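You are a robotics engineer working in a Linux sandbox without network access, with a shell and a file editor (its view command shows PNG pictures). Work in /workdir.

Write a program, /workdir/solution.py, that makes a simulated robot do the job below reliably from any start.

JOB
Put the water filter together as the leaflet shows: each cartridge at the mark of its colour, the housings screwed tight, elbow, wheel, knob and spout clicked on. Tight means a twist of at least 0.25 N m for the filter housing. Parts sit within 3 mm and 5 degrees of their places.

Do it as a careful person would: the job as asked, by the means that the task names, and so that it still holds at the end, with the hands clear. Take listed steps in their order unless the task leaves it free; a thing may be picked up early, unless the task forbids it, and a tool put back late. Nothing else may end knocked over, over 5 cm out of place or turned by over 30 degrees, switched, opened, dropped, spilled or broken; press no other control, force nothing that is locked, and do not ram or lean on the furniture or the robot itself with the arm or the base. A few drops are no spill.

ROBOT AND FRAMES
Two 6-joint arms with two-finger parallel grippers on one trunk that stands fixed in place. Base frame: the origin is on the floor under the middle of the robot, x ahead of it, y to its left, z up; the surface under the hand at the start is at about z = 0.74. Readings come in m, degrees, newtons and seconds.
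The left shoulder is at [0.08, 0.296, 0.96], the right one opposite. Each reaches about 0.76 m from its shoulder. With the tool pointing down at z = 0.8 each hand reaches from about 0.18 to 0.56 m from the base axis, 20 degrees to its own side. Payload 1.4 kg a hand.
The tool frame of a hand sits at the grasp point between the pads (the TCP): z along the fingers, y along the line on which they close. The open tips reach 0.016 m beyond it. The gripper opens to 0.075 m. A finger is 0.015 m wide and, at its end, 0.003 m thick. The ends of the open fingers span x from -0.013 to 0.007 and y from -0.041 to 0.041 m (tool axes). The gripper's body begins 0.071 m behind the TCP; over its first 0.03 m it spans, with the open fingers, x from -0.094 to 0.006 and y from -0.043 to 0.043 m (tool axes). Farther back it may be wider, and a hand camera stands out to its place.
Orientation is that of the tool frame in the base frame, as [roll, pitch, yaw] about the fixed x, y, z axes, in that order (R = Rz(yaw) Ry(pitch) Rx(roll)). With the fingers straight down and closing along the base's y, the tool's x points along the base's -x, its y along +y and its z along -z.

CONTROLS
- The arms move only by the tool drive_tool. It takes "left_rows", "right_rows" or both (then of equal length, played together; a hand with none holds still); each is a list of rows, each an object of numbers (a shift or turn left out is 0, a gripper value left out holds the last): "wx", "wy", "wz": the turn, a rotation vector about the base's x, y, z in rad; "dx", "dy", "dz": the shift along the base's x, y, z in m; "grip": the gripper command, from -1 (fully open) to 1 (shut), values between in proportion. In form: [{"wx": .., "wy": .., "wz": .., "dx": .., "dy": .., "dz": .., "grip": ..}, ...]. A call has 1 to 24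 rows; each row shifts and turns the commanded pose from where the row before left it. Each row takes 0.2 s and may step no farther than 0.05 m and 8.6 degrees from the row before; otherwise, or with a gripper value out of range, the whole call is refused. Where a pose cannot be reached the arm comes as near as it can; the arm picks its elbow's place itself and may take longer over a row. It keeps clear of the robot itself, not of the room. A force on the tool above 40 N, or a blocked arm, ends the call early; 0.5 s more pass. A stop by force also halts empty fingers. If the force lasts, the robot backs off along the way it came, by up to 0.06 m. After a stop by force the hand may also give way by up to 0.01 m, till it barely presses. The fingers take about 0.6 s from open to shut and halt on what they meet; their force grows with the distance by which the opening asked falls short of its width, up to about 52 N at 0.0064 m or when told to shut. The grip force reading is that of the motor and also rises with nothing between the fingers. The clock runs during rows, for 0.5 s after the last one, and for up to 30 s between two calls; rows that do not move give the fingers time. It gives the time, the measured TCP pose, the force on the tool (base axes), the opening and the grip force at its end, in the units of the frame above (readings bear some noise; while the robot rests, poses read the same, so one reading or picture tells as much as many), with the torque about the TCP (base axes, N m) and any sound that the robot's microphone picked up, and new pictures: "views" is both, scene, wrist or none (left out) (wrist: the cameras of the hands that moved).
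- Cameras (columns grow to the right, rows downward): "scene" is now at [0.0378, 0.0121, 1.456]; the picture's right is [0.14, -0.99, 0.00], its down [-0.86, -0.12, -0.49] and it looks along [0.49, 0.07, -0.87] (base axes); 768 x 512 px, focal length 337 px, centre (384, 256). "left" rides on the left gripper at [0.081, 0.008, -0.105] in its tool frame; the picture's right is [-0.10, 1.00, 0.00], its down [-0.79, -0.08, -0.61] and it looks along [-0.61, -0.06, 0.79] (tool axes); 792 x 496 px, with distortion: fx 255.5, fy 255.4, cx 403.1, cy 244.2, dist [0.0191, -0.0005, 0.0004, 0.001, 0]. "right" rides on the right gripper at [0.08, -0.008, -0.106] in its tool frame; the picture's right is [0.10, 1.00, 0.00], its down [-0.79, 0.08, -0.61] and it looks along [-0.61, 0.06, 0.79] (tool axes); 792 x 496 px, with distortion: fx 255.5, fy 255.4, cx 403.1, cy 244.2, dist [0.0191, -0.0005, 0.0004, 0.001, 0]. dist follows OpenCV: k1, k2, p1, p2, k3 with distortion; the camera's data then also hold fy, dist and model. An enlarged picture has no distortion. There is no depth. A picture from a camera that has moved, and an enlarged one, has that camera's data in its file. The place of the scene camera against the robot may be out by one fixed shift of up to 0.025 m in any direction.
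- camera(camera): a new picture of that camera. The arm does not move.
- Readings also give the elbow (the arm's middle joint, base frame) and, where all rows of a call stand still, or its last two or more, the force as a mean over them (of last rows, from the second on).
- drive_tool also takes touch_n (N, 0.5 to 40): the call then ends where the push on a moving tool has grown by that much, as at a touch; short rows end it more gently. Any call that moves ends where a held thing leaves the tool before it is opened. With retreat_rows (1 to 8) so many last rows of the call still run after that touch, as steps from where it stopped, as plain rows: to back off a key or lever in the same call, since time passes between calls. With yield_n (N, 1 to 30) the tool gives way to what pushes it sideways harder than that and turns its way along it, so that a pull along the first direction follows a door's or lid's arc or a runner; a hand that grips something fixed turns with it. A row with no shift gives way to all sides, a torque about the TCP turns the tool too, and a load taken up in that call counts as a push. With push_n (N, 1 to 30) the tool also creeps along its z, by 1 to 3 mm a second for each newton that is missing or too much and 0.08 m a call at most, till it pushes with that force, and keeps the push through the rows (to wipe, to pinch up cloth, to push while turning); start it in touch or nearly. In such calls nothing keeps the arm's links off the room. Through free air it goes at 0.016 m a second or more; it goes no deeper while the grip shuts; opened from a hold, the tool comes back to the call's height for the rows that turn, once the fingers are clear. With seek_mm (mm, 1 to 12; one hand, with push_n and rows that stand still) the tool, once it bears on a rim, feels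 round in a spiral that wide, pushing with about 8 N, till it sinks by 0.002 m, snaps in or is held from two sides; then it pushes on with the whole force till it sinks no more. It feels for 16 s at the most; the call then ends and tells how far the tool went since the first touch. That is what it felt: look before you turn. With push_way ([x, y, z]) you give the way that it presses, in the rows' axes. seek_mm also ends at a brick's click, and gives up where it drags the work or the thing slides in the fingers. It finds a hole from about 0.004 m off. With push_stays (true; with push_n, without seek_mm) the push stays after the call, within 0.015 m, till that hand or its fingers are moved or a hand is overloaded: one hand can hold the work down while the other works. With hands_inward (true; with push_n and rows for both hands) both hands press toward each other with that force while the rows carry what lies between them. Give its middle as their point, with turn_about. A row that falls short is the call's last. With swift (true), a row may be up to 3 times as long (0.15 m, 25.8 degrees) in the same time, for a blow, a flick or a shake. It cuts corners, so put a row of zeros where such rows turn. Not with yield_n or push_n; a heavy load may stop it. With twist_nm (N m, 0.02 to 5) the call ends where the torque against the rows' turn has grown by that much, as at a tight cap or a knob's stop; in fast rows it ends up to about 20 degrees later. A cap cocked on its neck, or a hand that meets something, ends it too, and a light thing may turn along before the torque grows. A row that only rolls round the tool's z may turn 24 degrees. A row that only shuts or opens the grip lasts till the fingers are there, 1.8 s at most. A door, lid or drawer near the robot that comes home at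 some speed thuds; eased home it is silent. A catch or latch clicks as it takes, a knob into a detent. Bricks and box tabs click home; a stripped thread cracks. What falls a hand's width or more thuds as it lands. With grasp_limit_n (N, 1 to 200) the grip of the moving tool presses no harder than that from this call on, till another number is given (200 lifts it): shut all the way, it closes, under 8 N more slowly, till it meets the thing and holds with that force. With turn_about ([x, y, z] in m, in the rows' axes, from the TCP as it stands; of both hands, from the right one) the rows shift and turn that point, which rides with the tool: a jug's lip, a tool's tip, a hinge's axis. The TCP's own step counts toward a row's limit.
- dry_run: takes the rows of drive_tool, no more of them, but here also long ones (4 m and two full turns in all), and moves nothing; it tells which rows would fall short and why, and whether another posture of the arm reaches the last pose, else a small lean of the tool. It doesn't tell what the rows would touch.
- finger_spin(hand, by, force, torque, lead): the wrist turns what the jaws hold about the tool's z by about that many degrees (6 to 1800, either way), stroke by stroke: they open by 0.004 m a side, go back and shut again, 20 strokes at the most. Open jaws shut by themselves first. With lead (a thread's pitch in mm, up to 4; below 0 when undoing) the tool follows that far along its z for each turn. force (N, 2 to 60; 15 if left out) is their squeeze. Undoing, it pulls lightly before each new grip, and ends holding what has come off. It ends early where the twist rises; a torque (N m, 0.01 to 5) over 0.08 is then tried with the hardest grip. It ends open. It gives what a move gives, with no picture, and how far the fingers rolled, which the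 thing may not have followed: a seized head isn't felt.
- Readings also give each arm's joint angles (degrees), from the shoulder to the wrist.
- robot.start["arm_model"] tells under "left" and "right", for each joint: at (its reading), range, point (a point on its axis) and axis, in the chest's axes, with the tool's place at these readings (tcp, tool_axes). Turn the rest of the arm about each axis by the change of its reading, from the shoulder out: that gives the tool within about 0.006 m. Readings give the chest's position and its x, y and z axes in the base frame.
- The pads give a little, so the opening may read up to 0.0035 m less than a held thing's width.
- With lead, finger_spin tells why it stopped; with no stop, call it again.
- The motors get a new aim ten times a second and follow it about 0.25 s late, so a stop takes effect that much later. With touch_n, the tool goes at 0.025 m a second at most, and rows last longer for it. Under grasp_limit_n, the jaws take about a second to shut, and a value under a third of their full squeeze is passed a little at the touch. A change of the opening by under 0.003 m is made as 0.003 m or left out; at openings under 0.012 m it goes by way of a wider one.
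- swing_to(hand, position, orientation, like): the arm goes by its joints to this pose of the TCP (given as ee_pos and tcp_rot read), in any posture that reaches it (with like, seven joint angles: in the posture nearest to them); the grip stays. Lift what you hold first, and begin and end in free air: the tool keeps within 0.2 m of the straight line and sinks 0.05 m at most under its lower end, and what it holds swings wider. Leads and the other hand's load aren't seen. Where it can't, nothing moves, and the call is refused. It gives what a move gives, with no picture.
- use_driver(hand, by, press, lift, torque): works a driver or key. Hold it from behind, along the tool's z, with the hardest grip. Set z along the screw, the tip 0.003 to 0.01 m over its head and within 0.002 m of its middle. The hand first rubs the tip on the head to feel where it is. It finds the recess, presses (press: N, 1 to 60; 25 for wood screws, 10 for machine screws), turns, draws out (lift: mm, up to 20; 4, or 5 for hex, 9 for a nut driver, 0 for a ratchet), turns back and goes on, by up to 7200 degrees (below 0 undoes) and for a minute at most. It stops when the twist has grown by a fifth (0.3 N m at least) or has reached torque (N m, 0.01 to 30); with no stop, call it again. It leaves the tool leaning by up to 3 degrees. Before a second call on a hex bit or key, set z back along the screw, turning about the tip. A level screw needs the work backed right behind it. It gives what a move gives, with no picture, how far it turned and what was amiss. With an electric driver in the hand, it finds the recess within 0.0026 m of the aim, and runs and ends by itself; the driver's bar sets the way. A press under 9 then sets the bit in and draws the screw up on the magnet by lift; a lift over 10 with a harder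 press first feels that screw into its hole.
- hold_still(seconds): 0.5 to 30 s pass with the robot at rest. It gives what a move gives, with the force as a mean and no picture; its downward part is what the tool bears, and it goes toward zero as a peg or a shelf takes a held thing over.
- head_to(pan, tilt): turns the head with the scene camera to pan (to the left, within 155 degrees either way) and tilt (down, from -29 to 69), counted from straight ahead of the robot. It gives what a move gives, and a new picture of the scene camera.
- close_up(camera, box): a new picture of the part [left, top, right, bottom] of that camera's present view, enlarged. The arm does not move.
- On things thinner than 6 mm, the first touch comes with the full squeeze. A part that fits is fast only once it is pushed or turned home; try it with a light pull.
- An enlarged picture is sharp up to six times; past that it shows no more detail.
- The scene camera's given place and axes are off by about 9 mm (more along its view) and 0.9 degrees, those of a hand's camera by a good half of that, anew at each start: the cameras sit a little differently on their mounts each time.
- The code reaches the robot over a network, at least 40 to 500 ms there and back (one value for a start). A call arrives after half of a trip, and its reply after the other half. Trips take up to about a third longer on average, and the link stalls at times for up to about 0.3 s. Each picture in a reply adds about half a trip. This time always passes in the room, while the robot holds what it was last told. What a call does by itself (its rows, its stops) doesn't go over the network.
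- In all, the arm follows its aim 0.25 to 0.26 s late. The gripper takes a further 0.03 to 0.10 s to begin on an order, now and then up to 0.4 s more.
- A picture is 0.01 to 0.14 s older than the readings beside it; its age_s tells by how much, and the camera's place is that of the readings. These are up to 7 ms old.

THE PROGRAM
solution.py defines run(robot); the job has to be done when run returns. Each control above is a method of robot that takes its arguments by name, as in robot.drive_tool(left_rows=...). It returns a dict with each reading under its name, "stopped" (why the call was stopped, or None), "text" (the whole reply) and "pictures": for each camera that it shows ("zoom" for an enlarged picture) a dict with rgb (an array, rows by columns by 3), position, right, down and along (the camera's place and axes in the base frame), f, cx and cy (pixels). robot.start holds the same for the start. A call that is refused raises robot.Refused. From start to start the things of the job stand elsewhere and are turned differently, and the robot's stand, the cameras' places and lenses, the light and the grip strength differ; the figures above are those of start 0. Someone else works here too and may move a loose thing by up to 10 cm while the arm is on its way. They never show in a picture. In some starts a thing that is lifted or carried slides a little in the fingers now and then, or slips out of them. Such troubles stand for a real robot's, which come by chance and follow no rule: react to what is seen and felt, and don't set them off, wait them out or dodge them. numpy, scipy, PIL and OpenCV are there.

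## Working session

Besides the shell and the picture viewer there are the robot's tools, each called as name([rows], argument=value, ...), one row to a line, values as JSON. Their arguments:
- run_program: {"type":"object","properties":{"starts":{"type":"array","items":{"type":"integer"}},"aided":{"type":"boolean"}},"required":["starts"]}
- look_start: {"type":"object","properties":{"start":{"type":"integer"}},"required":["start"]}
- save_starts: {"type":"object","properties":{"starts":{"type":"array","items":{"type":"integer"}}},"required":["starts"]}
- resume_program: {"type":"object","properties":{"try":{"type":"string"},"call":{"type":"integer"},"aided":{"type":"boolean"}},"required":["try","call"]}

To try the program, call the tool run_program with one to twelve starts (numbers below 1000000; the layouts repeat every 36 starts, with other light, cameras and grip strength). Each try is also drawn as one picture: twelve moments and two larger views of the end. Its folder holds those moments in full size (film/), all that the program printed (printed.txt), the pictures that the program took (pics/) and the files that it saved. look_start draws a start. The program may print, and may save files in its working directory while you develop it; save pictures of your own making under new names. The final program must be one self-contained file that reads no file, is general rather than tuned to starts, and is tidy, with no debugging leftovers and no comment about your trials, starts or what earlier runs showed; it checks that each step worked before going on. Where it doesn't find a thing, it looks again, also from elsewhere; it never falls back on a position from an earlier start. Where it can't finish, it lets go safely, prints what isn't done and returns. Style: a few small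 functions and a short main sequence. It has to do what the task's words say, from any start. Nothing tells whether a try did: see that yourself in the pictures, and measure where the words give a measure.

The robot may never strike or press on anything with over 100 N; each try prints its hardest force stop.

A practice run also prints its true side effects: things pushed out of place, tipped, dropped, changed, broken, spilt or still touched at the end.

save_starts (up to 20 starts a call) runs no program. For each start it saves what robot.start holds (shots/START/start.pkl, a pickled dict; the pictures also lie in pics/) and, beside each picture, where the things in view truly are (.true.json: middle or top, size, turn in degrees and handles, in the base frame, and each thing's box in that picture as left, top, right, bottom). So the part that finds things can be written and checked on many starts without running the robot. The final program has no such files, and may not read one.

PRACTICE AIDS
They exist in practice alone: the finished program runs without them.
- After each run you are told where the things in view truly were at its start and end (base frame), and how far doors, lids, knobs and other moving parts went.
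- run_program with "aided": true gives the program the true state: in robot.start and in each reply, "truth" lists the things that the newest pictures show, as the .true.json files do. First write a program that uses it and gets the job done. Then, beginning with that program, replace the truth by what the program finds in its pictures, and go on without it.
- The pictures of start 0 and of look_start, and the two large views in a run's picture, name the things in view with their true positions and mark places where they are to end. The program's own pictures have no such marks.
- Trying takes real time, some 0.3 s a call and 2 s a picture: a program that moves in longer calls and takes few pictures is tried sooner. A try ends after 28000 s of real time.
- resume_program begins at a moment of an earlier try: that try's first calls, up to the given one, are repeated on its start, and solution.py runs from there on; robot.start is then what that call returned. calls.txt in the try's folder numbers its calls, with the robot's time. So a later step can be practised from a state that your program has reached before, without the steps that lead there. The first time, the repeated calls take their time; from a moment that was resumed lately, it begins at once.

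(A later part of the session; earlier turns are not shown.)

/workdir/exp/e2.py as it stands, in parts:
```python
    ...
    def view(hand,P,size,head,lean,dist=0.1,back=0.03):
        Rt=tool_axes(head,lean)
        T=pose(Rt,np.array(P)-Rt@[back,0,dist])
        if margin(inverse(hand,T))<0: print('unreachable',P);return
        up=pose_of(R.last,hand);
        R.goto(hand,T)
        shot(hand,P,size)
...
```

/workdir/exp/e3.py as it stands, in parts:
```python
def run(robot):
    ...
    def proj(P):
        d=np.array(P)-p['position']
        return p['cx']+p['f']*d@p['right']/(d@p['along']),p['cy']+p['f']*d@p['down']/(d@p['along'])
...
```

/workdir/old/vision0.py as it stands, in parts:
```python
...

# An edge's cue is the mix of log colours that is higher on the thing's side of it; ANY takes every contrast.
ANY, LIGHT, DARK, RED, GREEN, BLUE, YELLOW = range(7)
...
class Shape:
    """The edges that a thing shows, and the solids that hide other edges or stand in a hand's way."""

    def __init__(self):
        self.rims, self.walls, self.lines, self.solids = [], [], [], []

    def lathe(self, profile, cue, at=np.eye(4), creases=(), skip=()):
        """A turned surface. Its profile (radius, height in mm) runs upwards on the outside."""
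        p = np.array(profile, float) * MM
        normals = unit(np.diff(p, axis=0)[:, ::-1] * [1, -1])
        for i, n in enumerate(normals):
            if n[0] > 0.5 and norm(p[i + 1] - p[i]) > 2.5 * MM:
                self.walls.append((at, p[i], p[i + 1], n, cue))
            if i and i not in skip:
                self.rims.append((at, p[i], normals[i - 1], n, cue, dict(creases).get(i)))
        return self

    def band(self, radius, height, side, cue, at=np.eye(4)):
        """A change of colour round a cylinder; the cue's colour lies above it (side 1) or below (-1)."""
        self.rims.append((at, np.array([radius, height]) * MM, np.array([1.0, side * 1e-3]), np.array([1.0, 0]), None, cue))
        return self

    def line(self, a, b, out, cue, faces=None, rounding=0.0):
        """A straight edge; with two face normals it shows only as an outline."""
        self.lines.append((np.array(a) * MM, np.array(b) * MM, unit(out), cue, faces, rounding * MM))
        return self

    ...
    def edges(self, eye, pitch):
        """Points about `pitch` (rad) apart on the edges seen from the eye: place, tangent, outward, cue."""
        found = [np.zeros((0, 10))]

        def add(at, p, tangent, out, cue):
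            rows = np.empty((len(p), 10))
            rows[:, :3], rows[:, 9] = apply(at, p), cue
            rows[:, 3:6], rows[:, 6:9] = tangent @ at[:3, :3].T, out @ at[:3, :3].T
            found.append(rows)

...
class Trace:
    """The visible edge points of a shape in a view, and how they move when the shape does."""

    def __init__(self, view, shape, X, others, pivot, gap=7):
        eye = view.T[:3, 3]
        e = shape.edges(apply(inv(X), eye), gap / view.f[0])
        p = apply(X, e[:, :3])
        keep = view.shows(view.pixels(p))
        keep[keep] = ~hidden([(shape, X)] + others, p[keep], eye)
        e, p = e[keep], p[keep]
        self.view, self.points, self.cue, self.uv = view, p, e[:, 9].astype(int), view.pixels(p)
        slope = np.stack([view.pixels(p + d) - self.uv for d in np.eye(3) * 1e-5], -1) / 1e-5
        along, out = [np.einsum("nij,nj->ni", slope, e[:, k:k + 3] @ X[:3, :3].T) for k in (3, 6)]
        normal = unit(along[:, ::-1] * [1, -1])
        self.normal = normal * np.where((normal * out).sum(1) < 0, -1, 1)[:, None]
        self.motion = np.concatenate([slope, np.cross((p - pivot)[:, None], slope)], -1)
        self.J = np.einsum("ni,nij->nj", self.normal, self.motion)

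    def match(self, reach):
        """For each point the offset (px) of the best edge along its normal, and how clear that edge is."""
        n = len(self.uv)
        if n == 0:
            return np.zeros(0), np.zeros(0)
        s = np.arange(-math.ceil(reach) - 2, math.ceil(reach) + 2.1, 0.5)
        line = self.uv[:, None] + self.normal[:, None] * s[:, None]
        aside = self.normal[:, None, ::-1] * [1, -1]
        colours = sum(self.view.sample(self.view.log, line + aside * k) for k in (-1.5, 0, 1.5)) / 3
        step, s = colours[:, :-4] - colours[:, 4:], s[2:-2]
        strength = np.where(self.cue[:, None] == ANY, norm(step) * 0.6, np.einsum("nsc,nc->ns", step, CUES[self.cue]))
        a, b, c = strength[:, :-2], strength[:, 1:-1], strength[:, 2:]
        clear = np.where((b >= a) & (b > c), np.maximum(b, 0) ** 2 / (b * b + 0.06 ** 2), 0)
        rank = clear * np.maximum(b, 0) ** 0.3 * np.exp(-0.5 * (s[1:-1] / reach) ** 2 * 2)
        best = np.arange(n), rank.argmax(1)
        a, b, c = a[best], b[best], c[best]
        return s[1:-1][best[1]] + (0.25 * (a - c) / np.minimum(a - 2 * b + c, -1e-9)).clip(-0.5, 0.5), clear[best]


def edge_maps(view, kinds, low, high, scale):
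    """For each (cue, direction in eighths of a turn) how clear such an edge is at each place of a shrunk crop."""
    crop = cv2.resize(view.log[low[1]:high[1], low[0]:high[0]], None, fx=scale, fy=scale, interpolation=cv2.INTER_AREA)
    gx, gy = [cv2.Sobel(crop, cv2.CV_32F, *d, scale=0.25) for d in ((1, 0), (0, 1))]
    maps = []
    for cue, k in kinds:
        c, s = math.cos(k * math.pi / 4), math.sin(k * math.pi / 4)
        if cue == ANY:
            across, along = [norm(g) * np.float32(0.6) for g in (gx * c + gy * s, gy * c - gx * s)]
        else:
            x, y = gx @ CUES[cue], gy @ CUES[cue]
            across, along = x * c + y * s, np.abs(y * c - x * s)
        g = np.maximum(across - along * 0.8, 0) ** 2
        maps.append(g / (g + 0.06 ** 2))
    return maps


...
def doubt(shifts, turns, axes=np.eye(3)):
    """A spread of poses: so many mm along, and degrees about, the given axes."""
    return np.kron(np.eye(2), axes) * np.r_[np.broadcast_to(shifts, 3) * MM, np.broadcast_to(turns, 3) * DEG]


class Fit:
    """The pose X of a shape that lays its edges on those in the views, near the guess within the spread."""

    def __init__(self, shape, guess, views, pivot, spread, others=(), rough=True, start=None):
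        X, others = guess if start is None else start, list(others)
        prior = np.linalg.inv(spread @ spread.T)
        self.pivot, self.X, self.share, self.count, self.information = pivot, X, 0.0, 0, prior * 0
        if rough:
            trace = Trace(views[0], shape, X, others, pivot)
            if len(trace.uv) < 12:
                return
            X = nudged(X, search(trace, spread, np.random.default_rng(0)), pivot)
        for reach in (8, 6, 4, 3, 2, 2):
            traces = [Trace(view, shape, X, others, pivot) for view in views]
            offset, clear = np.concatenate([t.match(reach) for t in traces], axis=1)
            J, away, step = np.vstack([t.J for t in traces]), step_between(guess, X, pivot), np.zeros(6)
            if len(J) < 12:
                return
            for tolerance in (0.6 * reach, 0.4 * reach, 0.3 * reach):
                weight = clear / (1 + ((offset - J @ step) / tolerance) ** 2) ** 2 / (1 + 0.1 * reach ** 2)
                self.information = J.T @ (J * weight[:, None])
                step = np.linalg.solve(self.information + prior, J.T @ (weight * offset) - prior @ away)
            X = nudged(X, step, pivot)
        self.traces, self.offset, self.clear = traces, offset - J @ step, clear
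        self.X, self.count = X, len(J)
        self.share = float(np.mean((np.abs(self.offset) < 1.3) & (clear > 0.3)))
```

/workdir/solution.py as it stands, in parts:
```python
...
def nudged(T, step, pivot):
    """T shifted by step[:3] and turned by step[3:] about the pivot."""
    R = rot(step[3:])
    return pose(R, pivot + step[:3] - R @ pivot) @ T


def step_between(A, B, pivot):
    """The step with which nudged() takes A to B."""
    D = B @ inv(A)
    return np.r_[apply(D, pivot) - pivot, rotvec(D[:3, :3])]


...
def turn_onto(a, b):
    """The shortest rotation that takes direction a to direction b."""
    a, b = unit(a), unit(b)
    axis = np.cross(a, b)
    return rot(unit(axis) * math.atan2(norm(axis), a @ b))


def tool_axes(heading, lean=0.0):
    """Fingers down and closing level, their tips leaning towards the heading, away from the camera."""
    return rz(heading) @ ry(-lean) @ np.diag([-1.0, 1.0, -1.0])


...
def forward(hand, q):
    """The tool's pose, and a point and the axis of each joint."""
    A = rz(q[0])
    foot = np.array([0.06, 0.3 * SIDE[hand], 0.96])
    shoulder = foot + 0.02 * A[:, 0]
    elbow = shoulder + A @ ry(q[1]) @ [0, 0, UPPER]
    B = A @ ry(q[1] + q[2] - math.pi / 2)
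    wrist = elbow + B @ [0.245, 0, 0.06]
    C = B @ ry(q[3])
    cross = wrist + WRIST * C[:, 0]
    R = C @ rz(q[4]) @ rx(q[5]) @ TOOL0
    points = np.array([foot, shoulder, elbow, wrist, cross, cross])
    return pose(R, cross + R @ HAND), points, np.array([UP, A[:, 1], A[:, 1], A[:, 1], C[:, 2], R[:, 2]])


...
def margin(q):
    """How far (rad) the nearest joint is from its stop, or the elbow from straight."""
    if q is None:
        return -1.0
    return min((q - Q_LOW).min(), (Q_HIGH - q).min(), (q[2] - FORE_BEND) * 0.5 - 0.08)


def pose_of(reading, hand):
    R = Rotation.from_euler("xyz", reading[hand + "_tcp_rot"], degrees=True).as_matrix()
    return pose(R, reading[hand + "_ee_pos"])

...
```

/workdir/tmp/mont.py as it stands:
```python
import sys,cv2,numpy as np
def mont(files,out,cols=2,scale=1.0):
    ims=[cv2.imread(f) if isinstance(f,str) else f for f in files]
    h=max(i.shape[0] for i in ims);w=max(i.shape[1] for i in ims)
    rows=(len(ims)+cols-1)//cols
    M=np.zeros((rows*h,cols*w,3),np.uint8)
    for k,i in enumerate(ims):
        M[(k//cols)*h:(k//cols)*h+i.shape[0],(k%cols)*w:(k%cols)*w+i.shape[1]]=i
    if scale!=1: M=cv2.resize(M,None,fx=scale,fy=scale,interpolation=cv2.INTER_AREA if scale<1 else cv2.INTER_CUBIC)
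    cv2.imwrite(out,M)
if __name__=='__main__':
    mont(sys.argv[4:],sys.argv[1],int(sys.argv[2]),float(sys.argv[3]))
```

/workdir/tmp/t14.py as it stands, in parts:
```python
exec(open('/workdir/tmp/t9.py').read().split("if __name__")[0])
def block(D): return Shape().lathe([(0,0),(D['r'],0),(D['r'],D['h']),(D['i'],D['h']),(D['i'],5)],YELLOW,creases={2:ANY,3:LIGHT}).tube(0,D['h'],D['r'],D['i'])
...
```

```bash
cd /workdir && cat > src/geom.py <<'EOF'
import math
from functools import partial

import cv2
import numpy as np
from scipy.optimize import least_squares
from scipy.spatial import ConvexHull
from scipy.spatial.transform import Rotation

# ---------------------------------------------------------------- geometry (most of it also takes stacks)

UP = np.array([0.0, 0.0, 1.0])
MM, DEG = 0.001, math.pi / 180
TABLE = 0.74
inv = np.linalg.inv


def norm(v):
    return np.linalg.norm(v, axis=-1)


def unit(v):
    v = np.asarray(v, float)
    return v / (norm(v)[..., None] + 1e-12)


def about(axis, angle):
    angle, i, j = np.asarray(angle, float), (axis + 1) % 3, (axis + 2) % 3
    R = np.zeros(angle.shape + (3, 3))
    R[..., axis, axis] = 1
    R[..., i, i] = R[..., j, j] = np.cos(angle)
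    R[..., j, i], R[..., i, j] = np.sin(angle), -np.sin(angle)
    return R


rx, ry, rz = (partial(about, axis) for axis in range(3))


def rot(w):
    return cv2.Rodrigues(np.asarray(w, float))[0]


def rotvec(R):
    return Rotation.from_matrix(R).as_rotvec()


def pose(R=np.eye(3), p=(0, 0, 0)):
    p = np.asarray(p, float)
    T = np.zeros(np.broadcast_shapes(R.shape[:-2], p.shape[:-1]) + (4, 4))
    T[..., :3, :3], T[..., :3, 3], T[..., 3, 3] = R, p, 1
    return T


def shift(x, y, z):
    """A shift given in mm."""
    return pose(p=np.array([x, y, z]) * MM)


def raised(T, height):
    return pose(p=UP * height) @ T


def apply(T, points):
    points = np.asarray(points, float)
    return points @ T[..., :3, :3].swapaxes(-1, -2) + (T[..., :3, 3] if points.ndim == 1 else T[..., None, :3, 3])


def nudged(T, step, pivot):
    """T shifted by step[:3] and turned by step[3:] about the pivot."""
    R = rot(step[3:])
    return pose(R, pivot + step[:3] - R @ pivot) @ T


def step_between(A, B, pivot):
    """The step with which nudged() takes A to B."""
    D = B @ inv(A)
    moved = np.einsum("...ij,...j->...i", D[..., :3, :3], pivot) + D[..., :3, 3]
    return np.concatenate([moved - pivot, rotvec(D[..., :3, :3])], -1)


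def wrap(a):
    return (a + math.pi) % (2 * math.pi) - math.pi


def bearing(v):
    return np.arctan2(v[..., 1], v[..., 0])


def angle_between(a, b):
    return math.atan2(norm(np.cross(a, b)), np.dot(a, b))


def turn_onto(a, b):
    """The shortest rotation that takes direction a to direction b."""
    return rot(unit(np.cross(a, b) + 1e-9) * angle_between(a, b))


def circle(count):
    return np.arange(count) * 2 * math.pi / count


def tool_axes(heading, lean=0.0):
    """Fingers down and closing level, their tips leaning towards the heading, away from the camera."""
    return rz(heading) @ ry(-np.asarray(lean)) @ np.diag([-1.0, 1.0, -1.0])


# ---------------------------------------------------------------- arm kinematics

SIDE = {"left": 1, "right": -1}
FOOT = {hand: np.array([0.06, 0.3 * side, 0.96]) for hand, side in SIDE.items()}
UPPER, FORE, FORE_BEND = 0.264, math.hypot(0.245, 0.06), math.atan2(0.06, 0.245)
WRIST, HAND = 0.074, np.array([0.044, 0.0, 0.1663])
TOOL0 = np.array([[0.0, 0, 1], [0, 1, 0], [-1, 0, 0]])
Q_LOW = np.radians([-140, -88, 2, -88, -88, -118])
Q_HIGH = np.radians([140, 118, 175, 88, 88, 118])


def forward(hand, q):
    """The tool's pose, and a point and the axis of each joint."""
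    q = np.moveaxis(q, -1, 0)
    A = rz(q[0])
    shoulder = FOOT[hand] + 0.02 * A[..., 0]
    elbow = shoulder + UPPER * (A @ ry(q[1]))[..., 2]
    B = A @ ry(q[1] + q[2] - math.pi / 2)
    wrist = elbow + B @ [0.245, 0, 0.06]
    C = B @ ry(q[3])
    cross = wrist + WRIST * C[..., 0]
    R = C @ rz(q[4]) @ rx(q[5]) @ TOOL0
    points = np.stack([shoulder - 0.02 * A[..., 0], shoulder, elbow, wrist, cross, cross], -2)
    axes = np.stack([A[..., 2], A[..., 1], A[..., 1], A[..., 1], C[..., 2], R[..., 2]], -2)
    return pose(R, cross + R @ HAND), points, axes


def inverse(hand, T):
    """Joint angles for a tool pose, elbow up; beyond the arm's length the elbow comes out straight."""
    R = T[..., :3, :3]
    w = T[..., :3, 3] - R @ HAND - FOOT[hand]
    heading = bearing(w)
    M = rz(-heading) @ R @ TOOL0.T
    pitch = np.arctan2(-M[..., 2, 0], M[..., 0, 0])
    r = norm(w[..., :2]) - 0.02 - WRIST * np.cos(pitch)
    z = w[..., 2] + WRIST * np.sin(pitch)
    bend = np.arccos(((r * r + z * z - UPPER ** 2 - FORE ** 2) / (2 * UPPER * FORE)).clip(-1, 1))
    shoulder = np.arctan2(r, z) - np.arctan2(FORE * np.sin(bend), UPPER + FORE * np.cos(bend))
    elbow = bend + FORE_BEND
    return np.stack([heading, shoulder, elbow, wrap(pitch - shoulder - elbow + math.pi / 2),
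                     np.arcsin(M[..., 1, 0].clip(-1, 1)), np.arctan2(-M[..., 1, 2], M[..., 1, 1])], -1)


def margin(q):
    """How far (rad) the nearest joint is from its stop, or the elbow from straight."""
    return np.minimum(np.minimum(q - Q_LOW, Q_HIGH - q).min(-1), (q[..., 2] - FORE_BEND) * 0.5 - 0.12)


def torques(hand, q, force, point):
    """The joint torques that exert a force at a point of the tool."""
    T, points, axes = forward(hand, q)
    return (np.cross(apply(T, point)[..., None, :] - points, force) * axes).sum(-1)


def pose_of(reading, hand):
    R = Rotation.from_euler("xyz", reading[hand + "_tcp_rot"], degrees=True).as_matrix()
    return pose(R, reading[hand + "_ee_pos"])
EOF
cat > src/vision.py <<'EOF'


# ---------------------------------------------------------------- shapes

# An edge's cue is the mix of log colours that is higher on the thing's side of it; ANY takes every contrast.
ANY, LIGHT, DARK, RED, GREEN, BLUE, YELLOW = range(7)
CUES = np.array([[0, 0, 0], [0.6, 0.3, 0.1], [-0.33, -0.34, -0.33], [1, -1, 0], [-0.6, 1.2, -0.6],
                 [-1, 0, 1], [1, 0, -1]], np.float32)


class Tube:
    """A solid or hollow cylinder along the z of its frame, sized in mm."""

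    def __init__(self, z0, z1, outer, inner=0.0, at=np.eye(4)):
        self.back, (self.z0, self.z1, self.outer, self.inner) = inv(at), np.array([z0, z1, outer, inner]) * MM
        heights = np.linspace(self.z0, self.z1, 2 + int((z1 - z0) / 20))
        rim = rz(circle(12 if outer > 10 else 6))[..., 0] * self.outer
        self.corners = apply(at, np.vstack([rim + z * UP for z in heights]))

    def hides(self, points, eye):
        p = apply(self.back, points)
        d = apply(self.back, eye) - p
        dz = np.where(np.abs(d[:, 2]) < 1e-9, 1e-9, d[:, 2])
        t = np.sort([(self.z0 + 0.3 * MM - p[:, 2]) / dz, (self.z1 - 0.3 * MM - p[:, 2]) / dz], axis=0).clip(0, 1)
        a, b, c = (d[:, :2] ** 2).sum(1) + 1e-12, (p[:, :2] * d[:, :2]).sum(1), (p[:, :2] ** 2).sum(1)

        def within(r):
            root = np.sqrt(np.maximum(b * b - a * (c - r * r), 0))
            return np.maximum(np.minimum((root - b) / a, t[1]) - np.maximum((-root - b) / a, t[0]), 0)

        hollow = within(self.inner + 0.3 * MM) if self.inner else 0
        return within(self.outer - 0.3 * MM) - hollow > 1e-5

    def distance(self, points):
        p = apply(self.back, points)
        a = np.hypot(p[:, 0], p[:, 1]) - self.outer
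        b = np.maximum(self.z0 - p[:, 2], p[:, 2] - self.z1)
        return np.hypot(np.maximum(a, 0), np.maximum(b, 0)) + np.minimum(np.maximum(a, b), 0)


class Block:
    """The convex hull of some points given in mm."""

    def __init__(self, corners):
        self.corners = np.array(corners, float) * MM
        self.planes = np.unique(ConvexHull(self.corners).equations.round(6), axis=0)

    def hides(self, points, eye):
        start = points @ self.planes[:, :3].T + self.planes[:, 3]
        rate = self.planes[:, :3] @ eye + self.planes[:, 3] - start
        t = -start / np.where(np.abs(rate) < 1e-12, 1e-12, rate)
        return np.where(rate < 0, t, 0).max(1) + 1e-4 < np.where(rate >= 0, t, 1).min(1).clip(max=1)

    def distance(self, points):
        return (points @ self.planes[:, :3].T + self.planes[:, 3]).max(1)


def lattice(xs, ys, zs):
    return np.stack(np.meshgrid(xs, ys, zs), -1).reshape(-1, 3)


def box(xs, ys, zs):
    return Block(lattice(xs, ys, zs))


class Shape:
    """The edges that a thing shows, and the solids that hide other edges or stand in a hand's way."""

    def __init__(self, *solids):
        self.rims, self.walls, self.lines, self.solids = [], [], [], list(solids)

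    def lathe(self, profile, cue, at=np.eye(4), creases=(), skip=()):
        """A turned surface. Its profile (radius, height in mm) runs upwards on the outside."""
        p = np.array(profile, float) * MM
        normals = unit(np.diff(p, axis=0)[:, ::-1] * [1, -1])
        for i, n in enumerate(normals):
            if n[0] > 0.5 and norm(p[i + 1] - p[i]) > 2.5 * MM:
                self.walls.append((at, p[i], p[i + 1], n, cue))
            if i and i not in skip:
                self.rims.append((at, p[i], normals[i - 1], n, cue, dict(creases).get(i)))
        return self

    def band(self, radius, height, side, cue):
        """A change of colour round a cylinder; the cue's colour lies above it (side 1) or below (-1)."""
        self.rims.append((np.eye(4), np.array([radius, height]) * MM, np.array([1, side * 1e-3]), np.array([1.0, 0]), None, cue))
        return self

    def line(self, a, b, out, cue, faces=None, rounding=0.0):
        """A straight edge; with two face normals it shows only as an outline."""
        self.lines.append((np.array(a) * MM, np.array(b) * MM, unit(out), cue, faces, rounding * MM))
        return self

    def frame(self, middle, half, inset, cue, side=None, rounding=0.0):
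        """The sides of a level rectangle; with side 1 or -1 they are the top or bottom edges of a slab."""
        for out in rz(circle(4))[..., 0]:
            way = np.cross(UP, out)
            at, way = middle + out * (np.abs(out[:2]) @ half), way * (np.abs(way[:2]) @ half - inset)
            self.line(at - way, at + way, out + UP * (side or 0), cue, side and (out, UP * side), rounding)
        return self

    def corners(self):
        return np.vstack([solid.corners for solid in self.solids])

    def edges(self, eye, pitch):
        """Points about `pitch` (rad) apart on the edges seen from the eye: place, tangent, outward, cue."""
        found = [np.zeros((0, 10))]

        def add(at, p, tangent, out, cue):
            rows = np.empty((len(p), 10))
            rows[:, :3], rows[:, 9] = apply(at, p), cue
            rows[:, 3:6], rows[:, 6:9] = tangent @ at[:3, :3].T, out @ at[:3, :3].T
            found.append(rows)

        def spread(a, b, e):
            n = int(min(60, max(2, norm(unit(a - e) - unit(b - e)) / pitch)))
            return a + (b - a) * ((np.arange(n) + 0.7) / (n + 0.4))[:, None]

        for at, (r, z), n0, n1, cue, crease in self.rims:
            e = apply(inv(at), eye)
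            radial = rz(circle(int(min(90, max(10, 5.5 * r / norm(e - z * UP) / pitch)))))[..., 0]
            p, tangent = radial * r + z * UP, radial[:, [1, 0, 2]] * [-1, 1, 0]
            sight = unit(e - p)
            f0, f1 = [(sight * radial).sum(1) * n[0] + sight[:, 2] * n[1] for n in (n0, n1)]
            if n0[0] * n1[1] - n0[1] * n1[0] > 0:
                k = f0 * f1 < 0
                add(at, p[k], tangent[k], radial[k] * (n0 + n1)[0] + UP * (n0 + n1)[1], cue)
            if crease is not None:
                k = np.minimum(f0, f1) > 0.1
                add(at, p[k], tangent[k], radial[k] * (n1 - n0)[0] + UP * (n1 - n0)[1], crease)
        for at, (r0, z0), (r1, z1), n, cue in self.walls:
            e = apply(inv(at), eye)
            c = (n[0] * r0 - n[1] * (e[2] - z0)) / (n[0] * math.hypot(e[0], e[1]) + 1e-9)
            for t in (bearing(e) + math.acos(c), bearing(e) - math.acos(c)) if abs(c) < 1 else ():
                radial = np.array([math.cos(t), math.sin(t), 0])
                a, b = radial * r0 + z0 * UP, radial * r1 + z1 * UP
                add(at, spread(a, b, e), unit(b - a), radial, cue)
        for a, b, out, cue, faces, rounding in self.lines:
            if faces is None or (faces[0] @ (eye - a)) * (faces[1] @ (eye - a)) < 0:
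                n = unit(np.cross(b - a, eye - a)) if rounding else out
                add(np.eye(4), spread(a, b, eye) + n * np.sign(n @ out) * rounding, unit(b - a), out, cue)
        return np.vstack(found)


def hidden(bodies, points, eye):
    """Which points the bodies, a shape and its pose each, hide from the eye."""
    mask = np.zeros(len(points), bool)
    for shape, T in bodies:
        back = inv(T)
        p, e = apply(back, points), apply(back, eye)
        for solid in shape.solids:
            mask |= solid.hides(p, e)
    return mask


def gaps(bodies, points, reach=0.07):
    """The distance of each point from the nearest body, up to the reach."""
    flat = points.reshape(-1, 3)
    gap = np.full(len(flat), reach)
    for shape, T in bodies:
        corners = apply(T, shape.corners())
        near = np.flatnonzero(((flat > corners.min(0) - reach) & (flat < corners.max(0) + reach)).all(1))
        if len(near):
            p = apply(inv(T), flat[near])
            gap[near] = np.min([gap[near]] + [solid.distance(p) for solid in shape.solids], 0)
    return gap.reshape(points.shape[:-1])


# ---------------------------------------------------------------- fitting shapes to pictures


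def camera_pose(picture):
    R = np.array([picture["right"], picture["down"], picture["along"]]).T
    return pose(Rotation.from_matrix(R).as_matrix(), picture["position"])


class Lens:
    """A camera at a pose."""

    def __init__(self, picture, T):
        self.T, self.eye = T, T[:3, 3]
        self.f = np.array([picture["f"], picture.get("fy", picture["f"])])
        self.centre = np.array([picture["cx"], picture["cy"]]) - 0.5
        self.dist = picture.get("dist", [0] * 4)[:4]
        self.size = np.array(picture["rgb"].shape[1::-1])

    def pixels(self, points):
        p = (np.asarray(points) - self.eye) @ self.T[:3, :3]
        x, y = np.moveaxis(p[..., :2] / np.maximum(p[..., 2:], 1e-4), -1, 0).clip(-3, 3)
        k1, k2, p1, p2 = self.dist
        r = x * x + y * y
        k = 1 + k1 * r + k2 * r * r
        return np.stack([x * k + 2 * p1 * x * y + p2 * (r + 2 * x * x),
                         y * k + p1 * (r + 2 * y * y) + 2 * p2 * x * y], -1) * self.f + self.centre

    def shows(self, points, border=4):
        uv = self.pixels(points)
        return ((uv > border) & (uv < self.size - 1 - border)).all(-1)


class View(Lens):
    """A picture, and the bodies that hid things when it was taken."""

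    def __init__(self, picture, T, screens=()):
        super().__init__(picture, T)
        self.rgb, self.screens = picture["rgb"], list(screens)
        self.log = np.log(cv2.GaussianBlur(self.rgb.astype(np.float32), (0, 0), 0.9) + 12)


def sample(image, uv):
    uv = np.asarray(uv, np.float32)
    return cv2.remap(image, uv[..., 0], uv[..., 1], cv2.INTER_LINEAR, borderMode=cv2.BORDER_REPLICATE)


class Trace:
    """The visible edge points of a shape in a view, and how they move when the shape does."""

    def __init__(self, view, shape, X, pivot, gap=6):
        e = shape.edges(apply(inv(X), view.eye), gap / view.f[0])
        p = apply(X, e[:, :3])
        keep = view.shows(p)
        keep[keep] = ~hidden([(shape, X)] + view.screens, p[keep], view.eye)
        e, p = e[keep], p[keep]
        self.view, self.points, self.cue, self.uv = view, p, e[:, 9].astype(int), view.pixels(p)
        slope = np.stack([view.pixels(p + d) - self.uv for d in np.eye(3) * 1e-5], -1) / 1e-5
        along, out = [np.einsum("nij,nj->ni", slope, e[:, k:k + 3] @ X[:3, :3].T) for k in (3, 6)]
        normal = unit(along[:, ::-1] * [1, -1])
        self.normal = normal * np.where((normal * out).sum(1) < 0, -1, 1)[:, None]
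        self.motion = np.concatenate([slope, np.cross((p - pivot)[:, None], slope)], -1)
        self.J = np.einsum("ni,nij->nj", self.normal, self.motion)

    def match(self, reach):
        """For each point the offset (px) of the best edge along its normal, and how clear that edge is."""
        n = len(self.uv)
        if n == 0:
            return np.zeros(0), np.zeros(0)
        s = np.arange(-math.ceil(reach) - 2, math.ceil(reach) + 2.1, 0.5)
        line = self.uv[:, None] + self.normal[:, None] * s[:, None]
        aside = self.normal[:, None, ::-1] * [1, -1]
        colours = sum(sample(self.view.log, line + aside * k) for k in (-1.5, 0, 1.5)) / 3
        step, s = colours[:, :-4] - colours[:, 4:], s[2:-2]
        strength = np.where(self.cue[:, None] == ANY, norm(step) * 0.6, np.einsum("nsc,nc->ns", step, CUES[self.cue]))
        a, b, c = strength[:, :-2], strength[:, 1:-1], strength[:, 2:]
        clear = np.where((b >= a) & (b > c), np.maximum(b, 0) ** 2 / (b * b + 0.06 ** 2), 0)
        rank = clear * np.maximum(b, 0) ** 0.3 * np.exp(-(s[1:-1] / reach) ** 2)
        best = np.arange(n), rank.argmax(1)
        a, b, c = a[best], b[best], c[best]
        return s[1:-1][best[1]] + (0.25 * (a - c) / np.minimum(a - 2 * b + c, -1e-9)).clip(-0.5, 0.5), clear[best]


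def edge_maps(view, kinds, low, high, scale):
    """For each (cue, direction in eighths of a turn) how clear such an edge is at each place of a shrunk crop."""
    crop = cv2.resize(view.log[low[1]:high[1], low[0]:high[0]], None, fx=scale, fy=scale, interpolation=cv2.INTER_AREA)
    gx, gy = [cv2.Sobel(crop, cv2.CV_32F, *d, scale=0.25) for d in ((1, 0), (0, 1))]
    maps = []
    for cue, k in kinds:
        c, s = math.cos(k * math.pi / 4), math.sin(k * math.pi / 4)
        if cue == ANY:
            across, along = [norm(g) * np.float32(0.6) for g in (gx * c + gy * s, gy * c - gx * s)]
        else:
            x, y = gx @ CUES[cue], gy @ CUES[cue]
            across, along = x * c + y * s, np.abs(y * c - x * s)
        g = np.maximum(across - along * 0.8, 0) ** 2
        maps.append(g / (g + 0.06 ** 2))
    return maps


def search(trace, spread):
    """The step, within about three times the spread, that lays the trace best on edges."""
    rng = np.random.default_rng(0)
    pick = rng.permutation(len(trace.uv))[:220]
    uv, motion = trace.uv[pick], trace.motion[pick] @ spread
    sway = np.median(np.sqrt((motion ** 2).sum((1, 2))))
    scale = min(1.0, max(7 / sway, 70 / np.ptp(uv, axis=0).max().clip(1)))
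    low = np.maximum(uv.min(0) - 3 * sway - 8, 0).astype(int)
    high = np.minimum(uv.max(0) + 3 * sway + 8, trace.view.size).astype(int)
    way = np.round(bearing(-trace.normal[pick]) * 4 / math.pi).astype(int) % 8
    kinds, which = np.unique(np.c_[trace.cue[pick], way], axis=0, return_inverse=True)
    maps = edge_maps(trace.view, kinds, low, high, scale)
    uv, motion = (uv - low + 0.5) * scale, (motion * scale).reshape(-1, 6)
    tries, noise = rng.normal(size=(2500, 6)) * 1.2, 0.45
    for width in (7, 5, 3, 3, 1):
        disc = cv2.getStructuringElement(cv2.MORPH_ELLIPSE, (width, width))
        soft = np.array([cv2.GaussianBlur(cv2.dilate(m, disc), (0, 0), 0.3 * width + 0.5) for m in maps])
        at = (uv + (tries @ motion.T).reshape(len(tries), -1, 2)).astype(np.int32)
        score = soft[which.ravel(), at[..., 1].clip(0, soft.shape[1] - 1), at[..., 0].clip(0, soft.shape[2] - 1)].mean(1)
        best = tries[np.argsort(0.004 * (tries ** 2).sum(1) - score)[:40]]
        tries = np.vstack([best, best.repeat(30, 0) + rng.normal(size=(1200, 6)) * noise])
        noise *= 0.55
    return spread @ best[0]


def doubt(shifts, turns, axes=np.eye(3)):
    """A spread of poses: so many mm along, and degrees about, the given axes."""
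    return np.kron(np.eye(2), axes) * np.r_[np.broadcast_to(shifts, 3) * MM, np.broadcast_to(turns, 3) * DEG]


class Fit:
    """The pose X of a shape that lays its edges on those in the views, near the guess within the spread.

    Its share is the part of the edge points that found an edge in the first view.
    """

    def __init__(self, shape, guess, views, pivot, spread, rough=True):
        self.X, self.pivot, self.share, self.count = guess, pivot, 0.0, 0
        self.covariance = spread @ spread.T
        prior = np.diag([0.0] * 6 + [1 / (0.1 * MM) ** 2])
        prior[:6, :6] = inv(self.covariance)
        X, step = guess, np.zeros(7)
        for reach in (8, 5, 3, 2, 2):
            traces = [Trace(view, shape, X, pivot) for view in views]
            if len(traces[0].uv) < 12:
                return
            if reach == 8 and rough:
                X = nudged(X, search(traces[0], spread), pivot)
                continue
            offset, clear = np.concatenate([t.match(reach) for t in traces], axis=1)
            # The seventh unknown is by how much all edges lie further out than drawn.
            J = np.vstack([np.c_[t.J, t.view.f[0] / norm(t.points - t.view.eye)] for t in traces])
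            away, step[:6] = np.r_[step_between(guess, X, pivot), 0], 0
            for tolerance in (0.6 * reach, 0.4 * reach, 0.3 * reach):
                weight = 0.3 * clear / (1 + ((offset - J @ step) / tolerance) ** 2) ** 2
                covariance = inv(J.T @ (J * weight[:, None]) + prior)
                step = covariance @ (J.T @ (weight * offset) - prior @ away)
            X = nudged(X, step[:6], pivot)
        self.X, self.covariance, self.count = X, covariance[:6, :6], len(traces[0].uv)
        self.share = float(np.mean(((np.abs(offset - J @ step) < 1.3) & (clear > 0.3))[:self.count]))
EOF
cat > src/parts.py <<'EOF'


# ---------------------------------------------------------------- the kit (sizes in mm, z up as mounted)

DECK = 35
NECKS = (-100, -15, 70)
# Colours are lightness, red less green and blue less green, in logs and counted from the table's.
WHITE, BLACK, GREY, WOOD = (0.45, 0.13, -0.11), (-1.1, 0.08, -0.05), (-0.1, 0.12, -0.07), (-0.2, 0.37, -0.41)
LEAF, NAVY, SCARLET, LEMON = (-0.5, -0.41, -0.46), (-0.55, -0.1, 0.2), (-0.46, 0.75, -0.34), (-0.15, 0.33, -1.2)
UPRIGHT, INVERTED, ON_SIDE, ON_OTHER_SIDE = rx(np.radians([0, 180, 90, -90]))


class Kind:
    """A sort of thing: its shape, its colour at some dots, the ways it can lie and the ways to hold it."""

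    def __init__(self, name, shape, colour, dots, lies=(UPRIGHT,), grips=(), round_=False, blanks=np.zeros((0, 3))):
        self.name, self.shape, self.colour, self.round = name, shape, np.array(colour), round_
        self.dots, self.blanks, self.corners = np.array(dots) * MM, np.array(blanks) * MM, shape.corners()
        self.middle = (self.corners.min(0) + self.corners.max(0)) / 2
        self.radius = norm(self.corners - self.middle).max()
        self.lies = [pose(R, np.r_[-(R @ self.middle)[:2], -(self.corners @ R[2]).min()]) for R in lies]
        self.grips = list(grips)

    def yaws(self, lie, count):
        return pose(rz(circle(1 if self.round and abs(lie[2, 2]) > 0.9 else count)))


class Grip:
    """A way to hold: the pads' point `pad` lies at `at`, the tool's axes are R, and the jaws close to `width`."""

    def __init__(self, at, R, pad, width, cost=0.0, final=True):
        self.T = shift(*at) @ pose(R) @ shift(-pad[0], 0, -pad[1])
        self.width, self.opening, self.cost, self.final = width * MM, min(75, width + 18) * MM, cost, final
        self.pad = np.array([pad[0], 0, pad[1]]) * MM


def grips(at, pad, width, leans, headings=(0,), **more):
    return [Grip(at, tool_axes(h * DEG, lean * DEG), pad, width, **more) for h in headings for lean in leans]


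def hoop(radius, *heights):
    return np.vstack([rz(circle(8))[..., 0] * radius + z * UP for z in heights])


def base_kind():
    shape = Shape(box((-198, 198), (-58, 58), (2, DECK - 2))).frame((0, 0, DECK - 5), (195, 55), 2, LIGHT, 1, 5)
    for x, y, r, h in [(x, 0, 5.7, 24) for x in NECKS] + [(-170, 28, 4.8, 14), (-170, -28, 2.8, 8), (160, -28, 3.8, 12)]:
        at = shift(x, y, DECK)
        shape.lathe([(0, 0), (r, 0), (r, h - 1.2), (r - 1.2, h), (0, h)], DARK, at).solids.append(Tube(0, h - 1, r, at=at))
    for x in NECKS:
        at = shift(x, 0, DECK)
        shape.lathe([(23, 16), (20.3, 16), (20.3, 0)], LIGHT, at, {1: LIGHT}).solids.append(Tube(-2, 16, 23, 20.3, at))
        shape.frame((x, -46, DECK + 0.2), (17, 7), 1, DARK)
    at = shift(160, 30, DECK)
    shape.lathe([(12, 0), (12, 22), (8, 22), (7, 21)], ANY, at, {1: ANY, 2: ANY}).solids.append(Tube(-2, 22, 12, at=at))
    dots = np.r_[lattice((-190, -140, -57, 28, 120, 188), (-48, 0, 48), DECK)]
    blanks = np.r_[lattice((-222, 222), (-40, 0, 40), DECK), lattice((-150, -50, 50, 150), (-90, 90), DECK / 2)]
    return Kind("base", shape, WHITE, dots, blanks=blanks)


def leaflet_kind():
    shape = Shape(Block(np.r_[lattice((-215, 215), (-6, 130), 0), lattice((-215, 215), (40, 80), 275)]))
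    shape.line((-200, 0, 0), (200, 0, 0), -UP, LIGHT)
    for side in (-1, 1):
        shape.line((210 * side, 2, 10), (210 * side, 28, 130), (side, 0, 0), LIGHT)
    dots = np.r_[lattice(np.linspace(-202, 202, 9), 2, 8), lattice((-202, 202), 10, 45), lattice((-202, 202), 20, 90)]
    blanks = np.r_[lattice(np.linspace(-200, 200, 7), -14, 0), lattice((-228, 228), 5, (10, 50, 90))]
    return Kind("leaflet", shape, WHITE, dots, blanks=blanks)


def rest_kind():
    shape = Shape(box((-135, 135), (-22, 22), (0, 4)), box((-132, 132), (-15, 15), (0, 13.5)))
    shape.frame((0, 0, 4), (135, 22), 3, YELLOW, 1).frame((0, 0, 0), (135, 22), 3, YELLOW, -1)
    return Kind("seal rest", shape, WOOD, lattice((-128, -90, -45, 0, 45, 90, 128), (-13, 0, 13), 6),
                blanks=lattice((-148, 148), (-15, 15), 5))


def block_kind():
    shape = Shape(Tube(0, 33, 40)).lathe([(0, 0), (40, 0), (40, 33), (0, 33)], YELLOW, creases={2: ANY})
    return Kind("spout block", shape, WOOD, hoop(33, 33, 15), round_=True)


def ring_kind():
    shape = Shape(Tube(0, 3, 29, 24.5)).lathe([(24.5, 3), (24.5, 0), (29, 0), (29, 3), (24.5, 3), (24.5, 0)], RED)
    ways = grips((0, 0, 1.5), (2.5, 12.5), 58, range(0, 61, 10))
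    return Kind("ring", shape, SCARLET, hoop(26.7, 2), grips=ways, round_=True)


def cartridge_kind(name, colour, cue):
    profile = [(6, 10), (6, 2), (8, 0), (18.5, 0), (18.5, 6), (17.9, 6), (17.9, 84), (18.5, 84), (18.5, 90), (8, 90), (6, 88), (6, 80)]
    shape = Shape(Tube(0, 90, 18, 8)).lathe(profile, cue, creases={1: ANY, 10: LIGHT}, skip=(4, 5, 6, 7))
    ways = grips((0, 0, 68), (-3, 0), 36, range(-60, 76, 15))
    return Kind(name, shape, colour, hoop(13, 15, 45, 85), (UPRIGHT, ON_SIDE), ways, True)


def housing_kind():
    shape = Shape(Tube(0, 99, 28, 24), Tube(95, 99, 28), Tube(99, 119, 18.5))
    shape.lathe([(26.8, 2), (26.8, 0), (29, 0), (29, 16), (28.3, 16)], BLUE, skip=(3,)).band(29, 16, -1, BLUE)
    shape.lathe([(28.3, 16), (28.3, 94.6)], ANY).band(28, 94.6, 1, BLUE)
    shape.lathe([(28, 94.6), (28, 98), (26, 100), (18.7, 100), (18.7, 118), (16.8, 120), (0, 120)], BLUE)
    ways = grips((0, 0, 76), (-3, 0), 56.5, range(-90, 91, 15))
    return Kind("housing", shape, NAVY, np.r_[hoop(26, 8), hoop(13, 110)], (UPRIGHT, ON_SIDE, INVERTED), ways, True)


def dial_kind(name, colour, cue, r, h, pads):
    shape = Shape(Tube(0, h - 0.5, r)).lathe([(0, 0), (r, 0), (r, h - 1.4), (r - 1.2, h), (0, h)], cue, creases={3: ANY})
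    ways = [way for z, pad, cost in pads for way in grips((0, 0, z), pad, 2 * r, range(-60, 91, 10), cost=cost)]
    return Kind(name, shape, colour, hoop(0.7 * r, h - 2), (UPRIGHT, INVERTED, ON_SIDE), ways, True)


def elbow_kind():
    at = shift(0, 0, 25) @ pose(ry(math.pi / 2))
    shape = Shape(Tube(0, 33, 9.5, 6.4), Tube(12, 33, 9.5), Tube(0, 20, 8, at=at), Tube(20, 24, 6.4, at=at))
    shape.lathe([(5.1, 10), (5.1, 1.4), (6.4, 0), (9.5, 0), (9.5, 32.2), (7.7, 34), (0, 34)], ANY, creases={1: ANY, 3: ANY})
    shape.lathe([(8, 6), (8, 20), (6.4, 20), (6.4, 24), (3.4, 24), (3.4, 22)], ANY, at, {4: LIGHT})
    ways = grips((7.25, 0, 25), (0, 8), 33.5, range(-90, 91, 15), (90, -90))
    ways += grips((2, 0, 24), (-2, 4), 19, range(-60, 61, 15), (0, 180))
    dots = [(0, 0, 3), (0, 0, 12), (0, 0, 21), (0, 0, 30), (10, 0, 25), (20, 0, 25)]
    return Kind("elbow", shape, GREY, dots, (ON_SIDE, ON_OTHER_SIDE, UPRIGHT), ways)


def spout_kind():
    shape = Shape(Tube(0, 40, 6), Tube(40, 66, 9), Tube(66, 126, 4))
    shape.lathe([(0, 0), (6, 0), (6, 40), (9, 40), (9, 66), (4, 70), (4, 126)], ANY, skip=(5,))
    arch = [np.array([40 - 40 * math.cos(a), 0, 126 + 40 * math.sin(a)]) for a in np.radians(range(0, 181, 30))]
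    arch.append(np.array([80, 0, 110]))
    for a, b in zip(arch, arch[1:]):
        at = pose(turn_onto(UP, b - a), a * MM)
        shape.lathe([(4, 0), (4, norm(b - a))], ANY, at).solids.append(Tube(0, norm(b - a), 4, at=at))
    shape.lathe([(0, 0), (4, 0), (4, 2)], ANY, shift(*arch[-1]))
    ways = grips((0, 0, 54), (-3, 3), 18, range(30, 76, 15), range(0, 360, 15))
    return Kind("spout", shape, GREY, [(0, 0, z) for z in (50, 60, 85, 105)] + arch, (ON_SIDE, ON_OTHER_SIDE), ways)


BASE, LEAFLET, REST, BLOCK = base_kind(), leaflet_kind(), rest_kind(), block_kind()
RING, HOUSING, ELBOW, SPOUT = ring_kind(), housing_kind(), elbow_kind(), spout_kind()
CARTRIDGES = [cartridge_kind("white cartridge", WHITE, ANY), cartridge_kind("black cartridge", BLACK, DARK),
              cartridge_kind("green cartridge", LEAF, GREEN)]
WHEEL = dial_kind("wheel", LEMON, YELLOW, 13.7, 13, [(8, (2, 12), 0)])
KNOB = dial_kind("knob", BLACK, DARK, 14.7, 22, [(13, (0, 8), 0), (15, (1, 10), 0.3)])


def finger_shape(width):
    """The fingers' edges as the hand's camera sees them, in the tool's frame."""
    shape = Shape()
    for side in (1, -1):
        back = [(6.2, side * (width / 2 + t), z) for z, t in zip((9, 2, -8, -16, -26, -36, -46), (3.7, 5.1, 6.6, 9.1, 13.4, 17.6, 21.8))]
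        face = [(x, side * (width / 2 - 0.8 - x * 0.058), z) for x, z in ((-2, 13.2), (-6, 11.9), (-11, 7.8), (-17, 3.7), (-25, -5.2), (-35, -16.9))]
        for chain, out in ((back, side), (face, -side)):
            for a, b in zip(chain, chain[1:]):
                shape.line(a, b, (0, out, 0), DARK)
        shape.line((6.2, side * (width / 2 + 0.4), 15.2), (6.2, side * (width / 2 + 2), 15.2), (1, 0, 1), DARK)
    return shape


# A finger in sections from tip to root: z, the x where it ends on its far side, and its thickness.
FINGER = [(16, 0, 3), (9, -11, 4), (-8, -28, 7), (-28, -46, 14.5), (-48, -62, 23)]
PALM = Shape(box((-85, -3), (-43, 43), (-85, -65)), box((-92, -73), (-18, 18), (-115, -85)),
             Tube(-195, -85, 29, at=shift(-44, 0, 0)), box((-20, 80), (-14, 14), (-130, -112)))


def jaws_shape(width):
    shape = Shape()
    for side in (1, -1):
        rings = [[(x, side * (width / 2 + y), z) for x, y in ((6.5, -0.5), (6.5, t + 0.5), (far, -0.5), (far, t * 0.7))]
                 for z, far, t in FINGER]
        shape.solids += [Block(a + b) for a, b in zip(rings, rings[1:])]
        shape.solids.append(box((-94, 6), (side * width / 2, side * (width / 2 + 32)), (-65, -48)))
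    return shape


def hand_probes():
    """Balls that wrap the hand: place, side of the finger that each rides on, and radius."""
    balls = []
    for side in (1, -1):
        for z in (16, 12, 6, -1, -8, -18, -28, -38, -48):
            far, t = [np.interp(-z, *np.array(FINGER)[:, [0, k]].T * [[-1], [1]]) for k in (1, 2)]
            for x in np.linspace(6.2, far, 2 + int(-far / 14)):
                balls += [(x, side * y, z, side, max(0, -z * 0.04)) for y in (0, t * (1 - 0.3 * (6.2 - x) / (6.2 - far)))]
        balls += [(x, side * y, -57, side, 11) for x in np.linspace(-85, -3, 6) for y in (7, 23)]
    balls += [(x, y, -75, 0, 13) for x in np.linspace(-79, -12, 5) for y in np.linspace(-33, 33, 5)]
    balls += [(-44, 0, z, 0, 33) for z in (-110, -140, -170)] + [(-80, 0, -100, 0, 23)]
    balls += [(x, 0, -121, 0, 15) for x in (0, 20, 40, 60)] + [(90, y, -117, 0, 21) for y in (-7, 7)]
    balls = np.array(balls, float)
    return balls[:, :3] * MM, balls[:, 3], balls[:, 4] * MM


PROBES, PROBE_SIDES, PROBE_RADII = hand_probes()
EOF
cat > tmp/dev.py <<'EOF'
import json,pickle,glob,sys,time,os
for f in ('geom','vision','parts','arm','survey','plan','job'):
    if os.path.exists(f'/workdir/src/{f}.py'): exec(compile(open(f'/workdir/src/{f}.py').read(),f,'exec'))
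sys.path.insert(0,'/workdir/tmp')
from mont import mont
np.set_printoptions(precision=2,suppress=True,linewidth=200)
def loadpic(f):
    p=json.load(open(f.replace('.png','.json')));p['rgb']=cv2.imread(f)[:,:,::-1].copy();return p
def loadview(f):
    p=loadpic(f);return View(p,camera_pose(p))
def draw(view,shape,X,im=None,k=1):
    t=Trace(view,shape,X,X[:3,3],gap=5)
    if im is None:
        im=view.rgb[:,:,::-1].copy()
        if k!=1: im=cv2.resize(im,None,fx=k,fy=k,interpolation=cv2.INTER_CUBIC)
    o,c=t.match(2)
    for uv,oo,cc in zip(t.uv,o,c):
        cv2.circle(im,tuple((((uv+0.5)*k-0.5)*8).round().astype(int)),8,(0,255,0) if abs(oo)<1.3 and cc>.3 else (0,0,255),-1,cv2.LINE_AA,3)
    return im
from scipy.spatial import cKDTree
def bundle(maker,D,keys,views,Xs,iters=8,spread=doubt(8,2.5),reaches=None,guess=None,sig=2.0):
    D=dict(D);Xs=list(Xs);guess=guess or list(Xs)
    for it in range(iters):
        reach=(reaches or [12,10,8,6,4,3,2,2,2,2,2,2])[it]
        S=maker(D);Ss=[maker({**D,k:D[k]+0.01}) for k in keys]
        H=np.eye(len(keys))/sig**2;g=np.zeros(len(keys));keep=[];res=[]
        for i,v in enumerate(views):
            piv=Xs[i][:3,3]
            t=Trace(v,S,Xs[i],piv);o,c=t.match(reach)
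            Jd=np.zeros((len(o),len(keys)))
            for j,s in enumerate(Ss):
                t2=Trace(v,s,Xs[i],piv)
                d,ix=cKDTree(np.c_[t2.points,t2.normal*1e-3]).query(np.c_[t.points,t.normal*1e-3])
                Jd[:,j]=np.where(d<1e-4,((t2.uv[ix]-t.uv)*t.normal).sum(1)/0.01,0)
            w=c/(1+(o/(0.5*reach))**2)**2
            P=np.linalg.inv(spread@spread.T)
            A=t.J.T@(t.J*w[:,None])+P;Bm=t.J.T@(Jd*w[:,None]);b=t.J.T@(w*o)-P@step_between(guess[i],Xs[i],piv)
            Ai=np.linalg.inv(A)
            H+=Jd.T@(Jd*w[:,None])-Bm.T@Ai@Bm;g+=Jd.T@(w*o)-Bm.T@Ai@b
            keep.append((Ai,Bm,b,piv));res.append(np.mean((abs(o)<1)&(c>.3)))
        dd=np.linalg.solve(H,g)
        for j,k in enumerate(keys):D[k]+=dd[j]
        for i,(Ai,Bm,b,piv) in enumerate(keep): Xs[i]=nudged(Xs[i],Ai@(b-Bm@dd),piv)
    sd=np.sqrt(np.diag(np.linalg.inv(H)))
    print('share',np.array(res));print(', '.join('%s=%.2f(%.2f)'%(k,D[k],s) for k,s in zip(keys,sd)))
    return D,Xs
EOF
python - <<'EOF'
exec(open('/workdir/tmp/dev.py').read())
print(len(PROBES))
q=np.array([[.2,.3,1.5,.4,.3,.5],[0,.1,1.2,.9,-.3,-1]]);T=forward('left',q)[0];print(inverse('left',T)-q,margin(q),torques('left',q,UP,np.zeros(3)))
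v=loadview('/workdir/runs/004_start3/pics/004_zoom.png')
X=pose(rz(-86*DEG),(.751,-.024,.74))@shift(0,-28,0)
f=Fit(LEAFLET.shape,X,[v],X[:3,3],doubt((15,15,1),(.5,.5,2)));print(f.share,inv(X)@f.X)
def lf(D):
    s=Shape();w=D['w'];t=D['t'];h=D['h']
    s.line((-w+5,0,0),(w-5,0,0),-UP,LIGHT).line((-w+5,t,h),(w-5,t,h),UP,LIGHT)
    for g in(1,-1):s.line((g*w,0,0),(g*w,t,h),(g,0,0),LIGHT)
    return s
D,Xs=bundle(lf,dict(w=210,t=56,h=265),['w','t','h'],[v],[f.X],spread=doubt((15,15,1),(.3,.3,2)),reaches=[30,25,20,12,8,5,3,2],sig=20)
cv2.imwrite('/workdir/tmp/m.png',draw(v,lf(D),Xs[0]));print(Xs[0])
EOF
```

```text
195
[[ 0. -0.  0. -0. -0.  0.]
 [ 0. -0.  0.  0.  0.  0.]] [0.51 0.36] [[ 0.   -0.49 -0.41 -0.16  0.04  0.02]
 [ 0.   -0.41 -0.39 -0.17 -0.05 -0.03]]
0.0 [[ 1. -0.  0.  0.]
 [-0.  1.  0.  0.]
 [ 0.  0.  1.  0.]
 [ 0.  0.  0.  1.]]
share [0.29]
w=224.99(0.73), t=126.92(4.56), h=223.75(2.91)
[[ 0.03  1.    0.    0.73]
 [-1.    0.03  0.01 -0.03]
 [ 0.01 -0.    1.    0.74]
 [ 0.    0.    0.    1.  ]]
```

View /workdir/tmp/m.png

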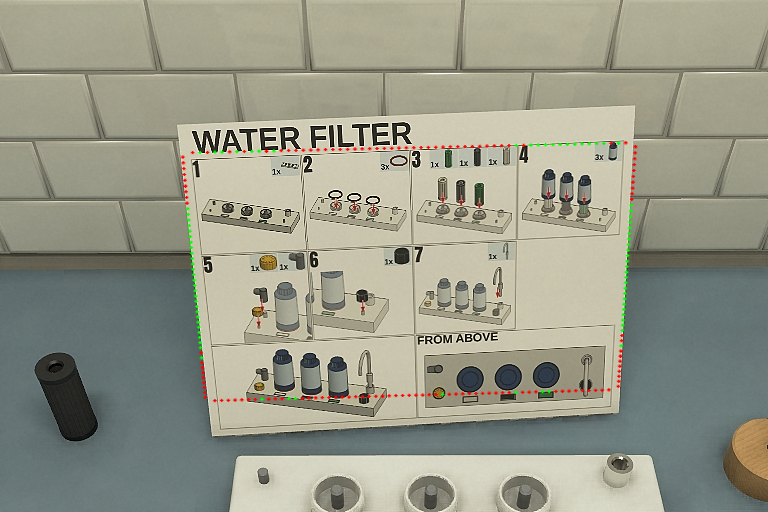

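```bash
cd /workdir && python - <<'EOF'
exec(open('/workdir/tmp/dev.py').read())
np.set_printoptions(precision=3)
v=loadview('/workdir/runs/004_start3/pics/004_zoom.png')
def ray(u): return v.T[:3,:3]@np.r_[(np.array(u)-v.centre)/v.f,1]
b=[v.eye+ray(u)*(0.741-v.eye[2])/ray(u)[2] for u in((212,436),(620,413))];print(b,norm(b[0]-b[1]))
for z in (0.98,1.0,1.006,1.02):
    t=[v.eye+ray(u)*(z-v.eye[2])/ray(u)[2] for u in((178,124),(635,106))];print(t,norm(t[0]-t[1]))
v=loadview('/workdir/runs/004_start3/pics/009_zoom.png')
X=pose(rz(-90*DEG),(.534,-.054,.74));f=Fit(BASE.shape,X,[v],X[:3,3],doubt(10,1));print(f.share,f.X)
EOF
```

```text
[array([0.673, 0.182, 0.741]), array([ 0.706, -0.251,  0.741])] 0.4336740649712407
[array([0.875, 0.205, 0.98 ]), array([ 0.909, -0.252,  0.98 ])] 0.45886694411195
[array([0.842, 0.197, 1.   ]), array([ 0.874, -0.242,  1.   ])] 0.44025542741708285
[array([0.832, 0.194, 1.006]), array([ 0.864, -0.239,  1.006])] 0.43467197240862265
[array([0.809, 0.189, 1.02 ]), array([ 0.84 , -0.232,  1.02 ])] 0.42164391072221563
0.961218836565097 [[ 0.002  1.    -0.01   0.55 ]
 [-1.     0.002  0.002 -0.056]
 [ 0.002  0.01   1.     0.756]
 [ 0.     0.     0.     1.   ]]
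```

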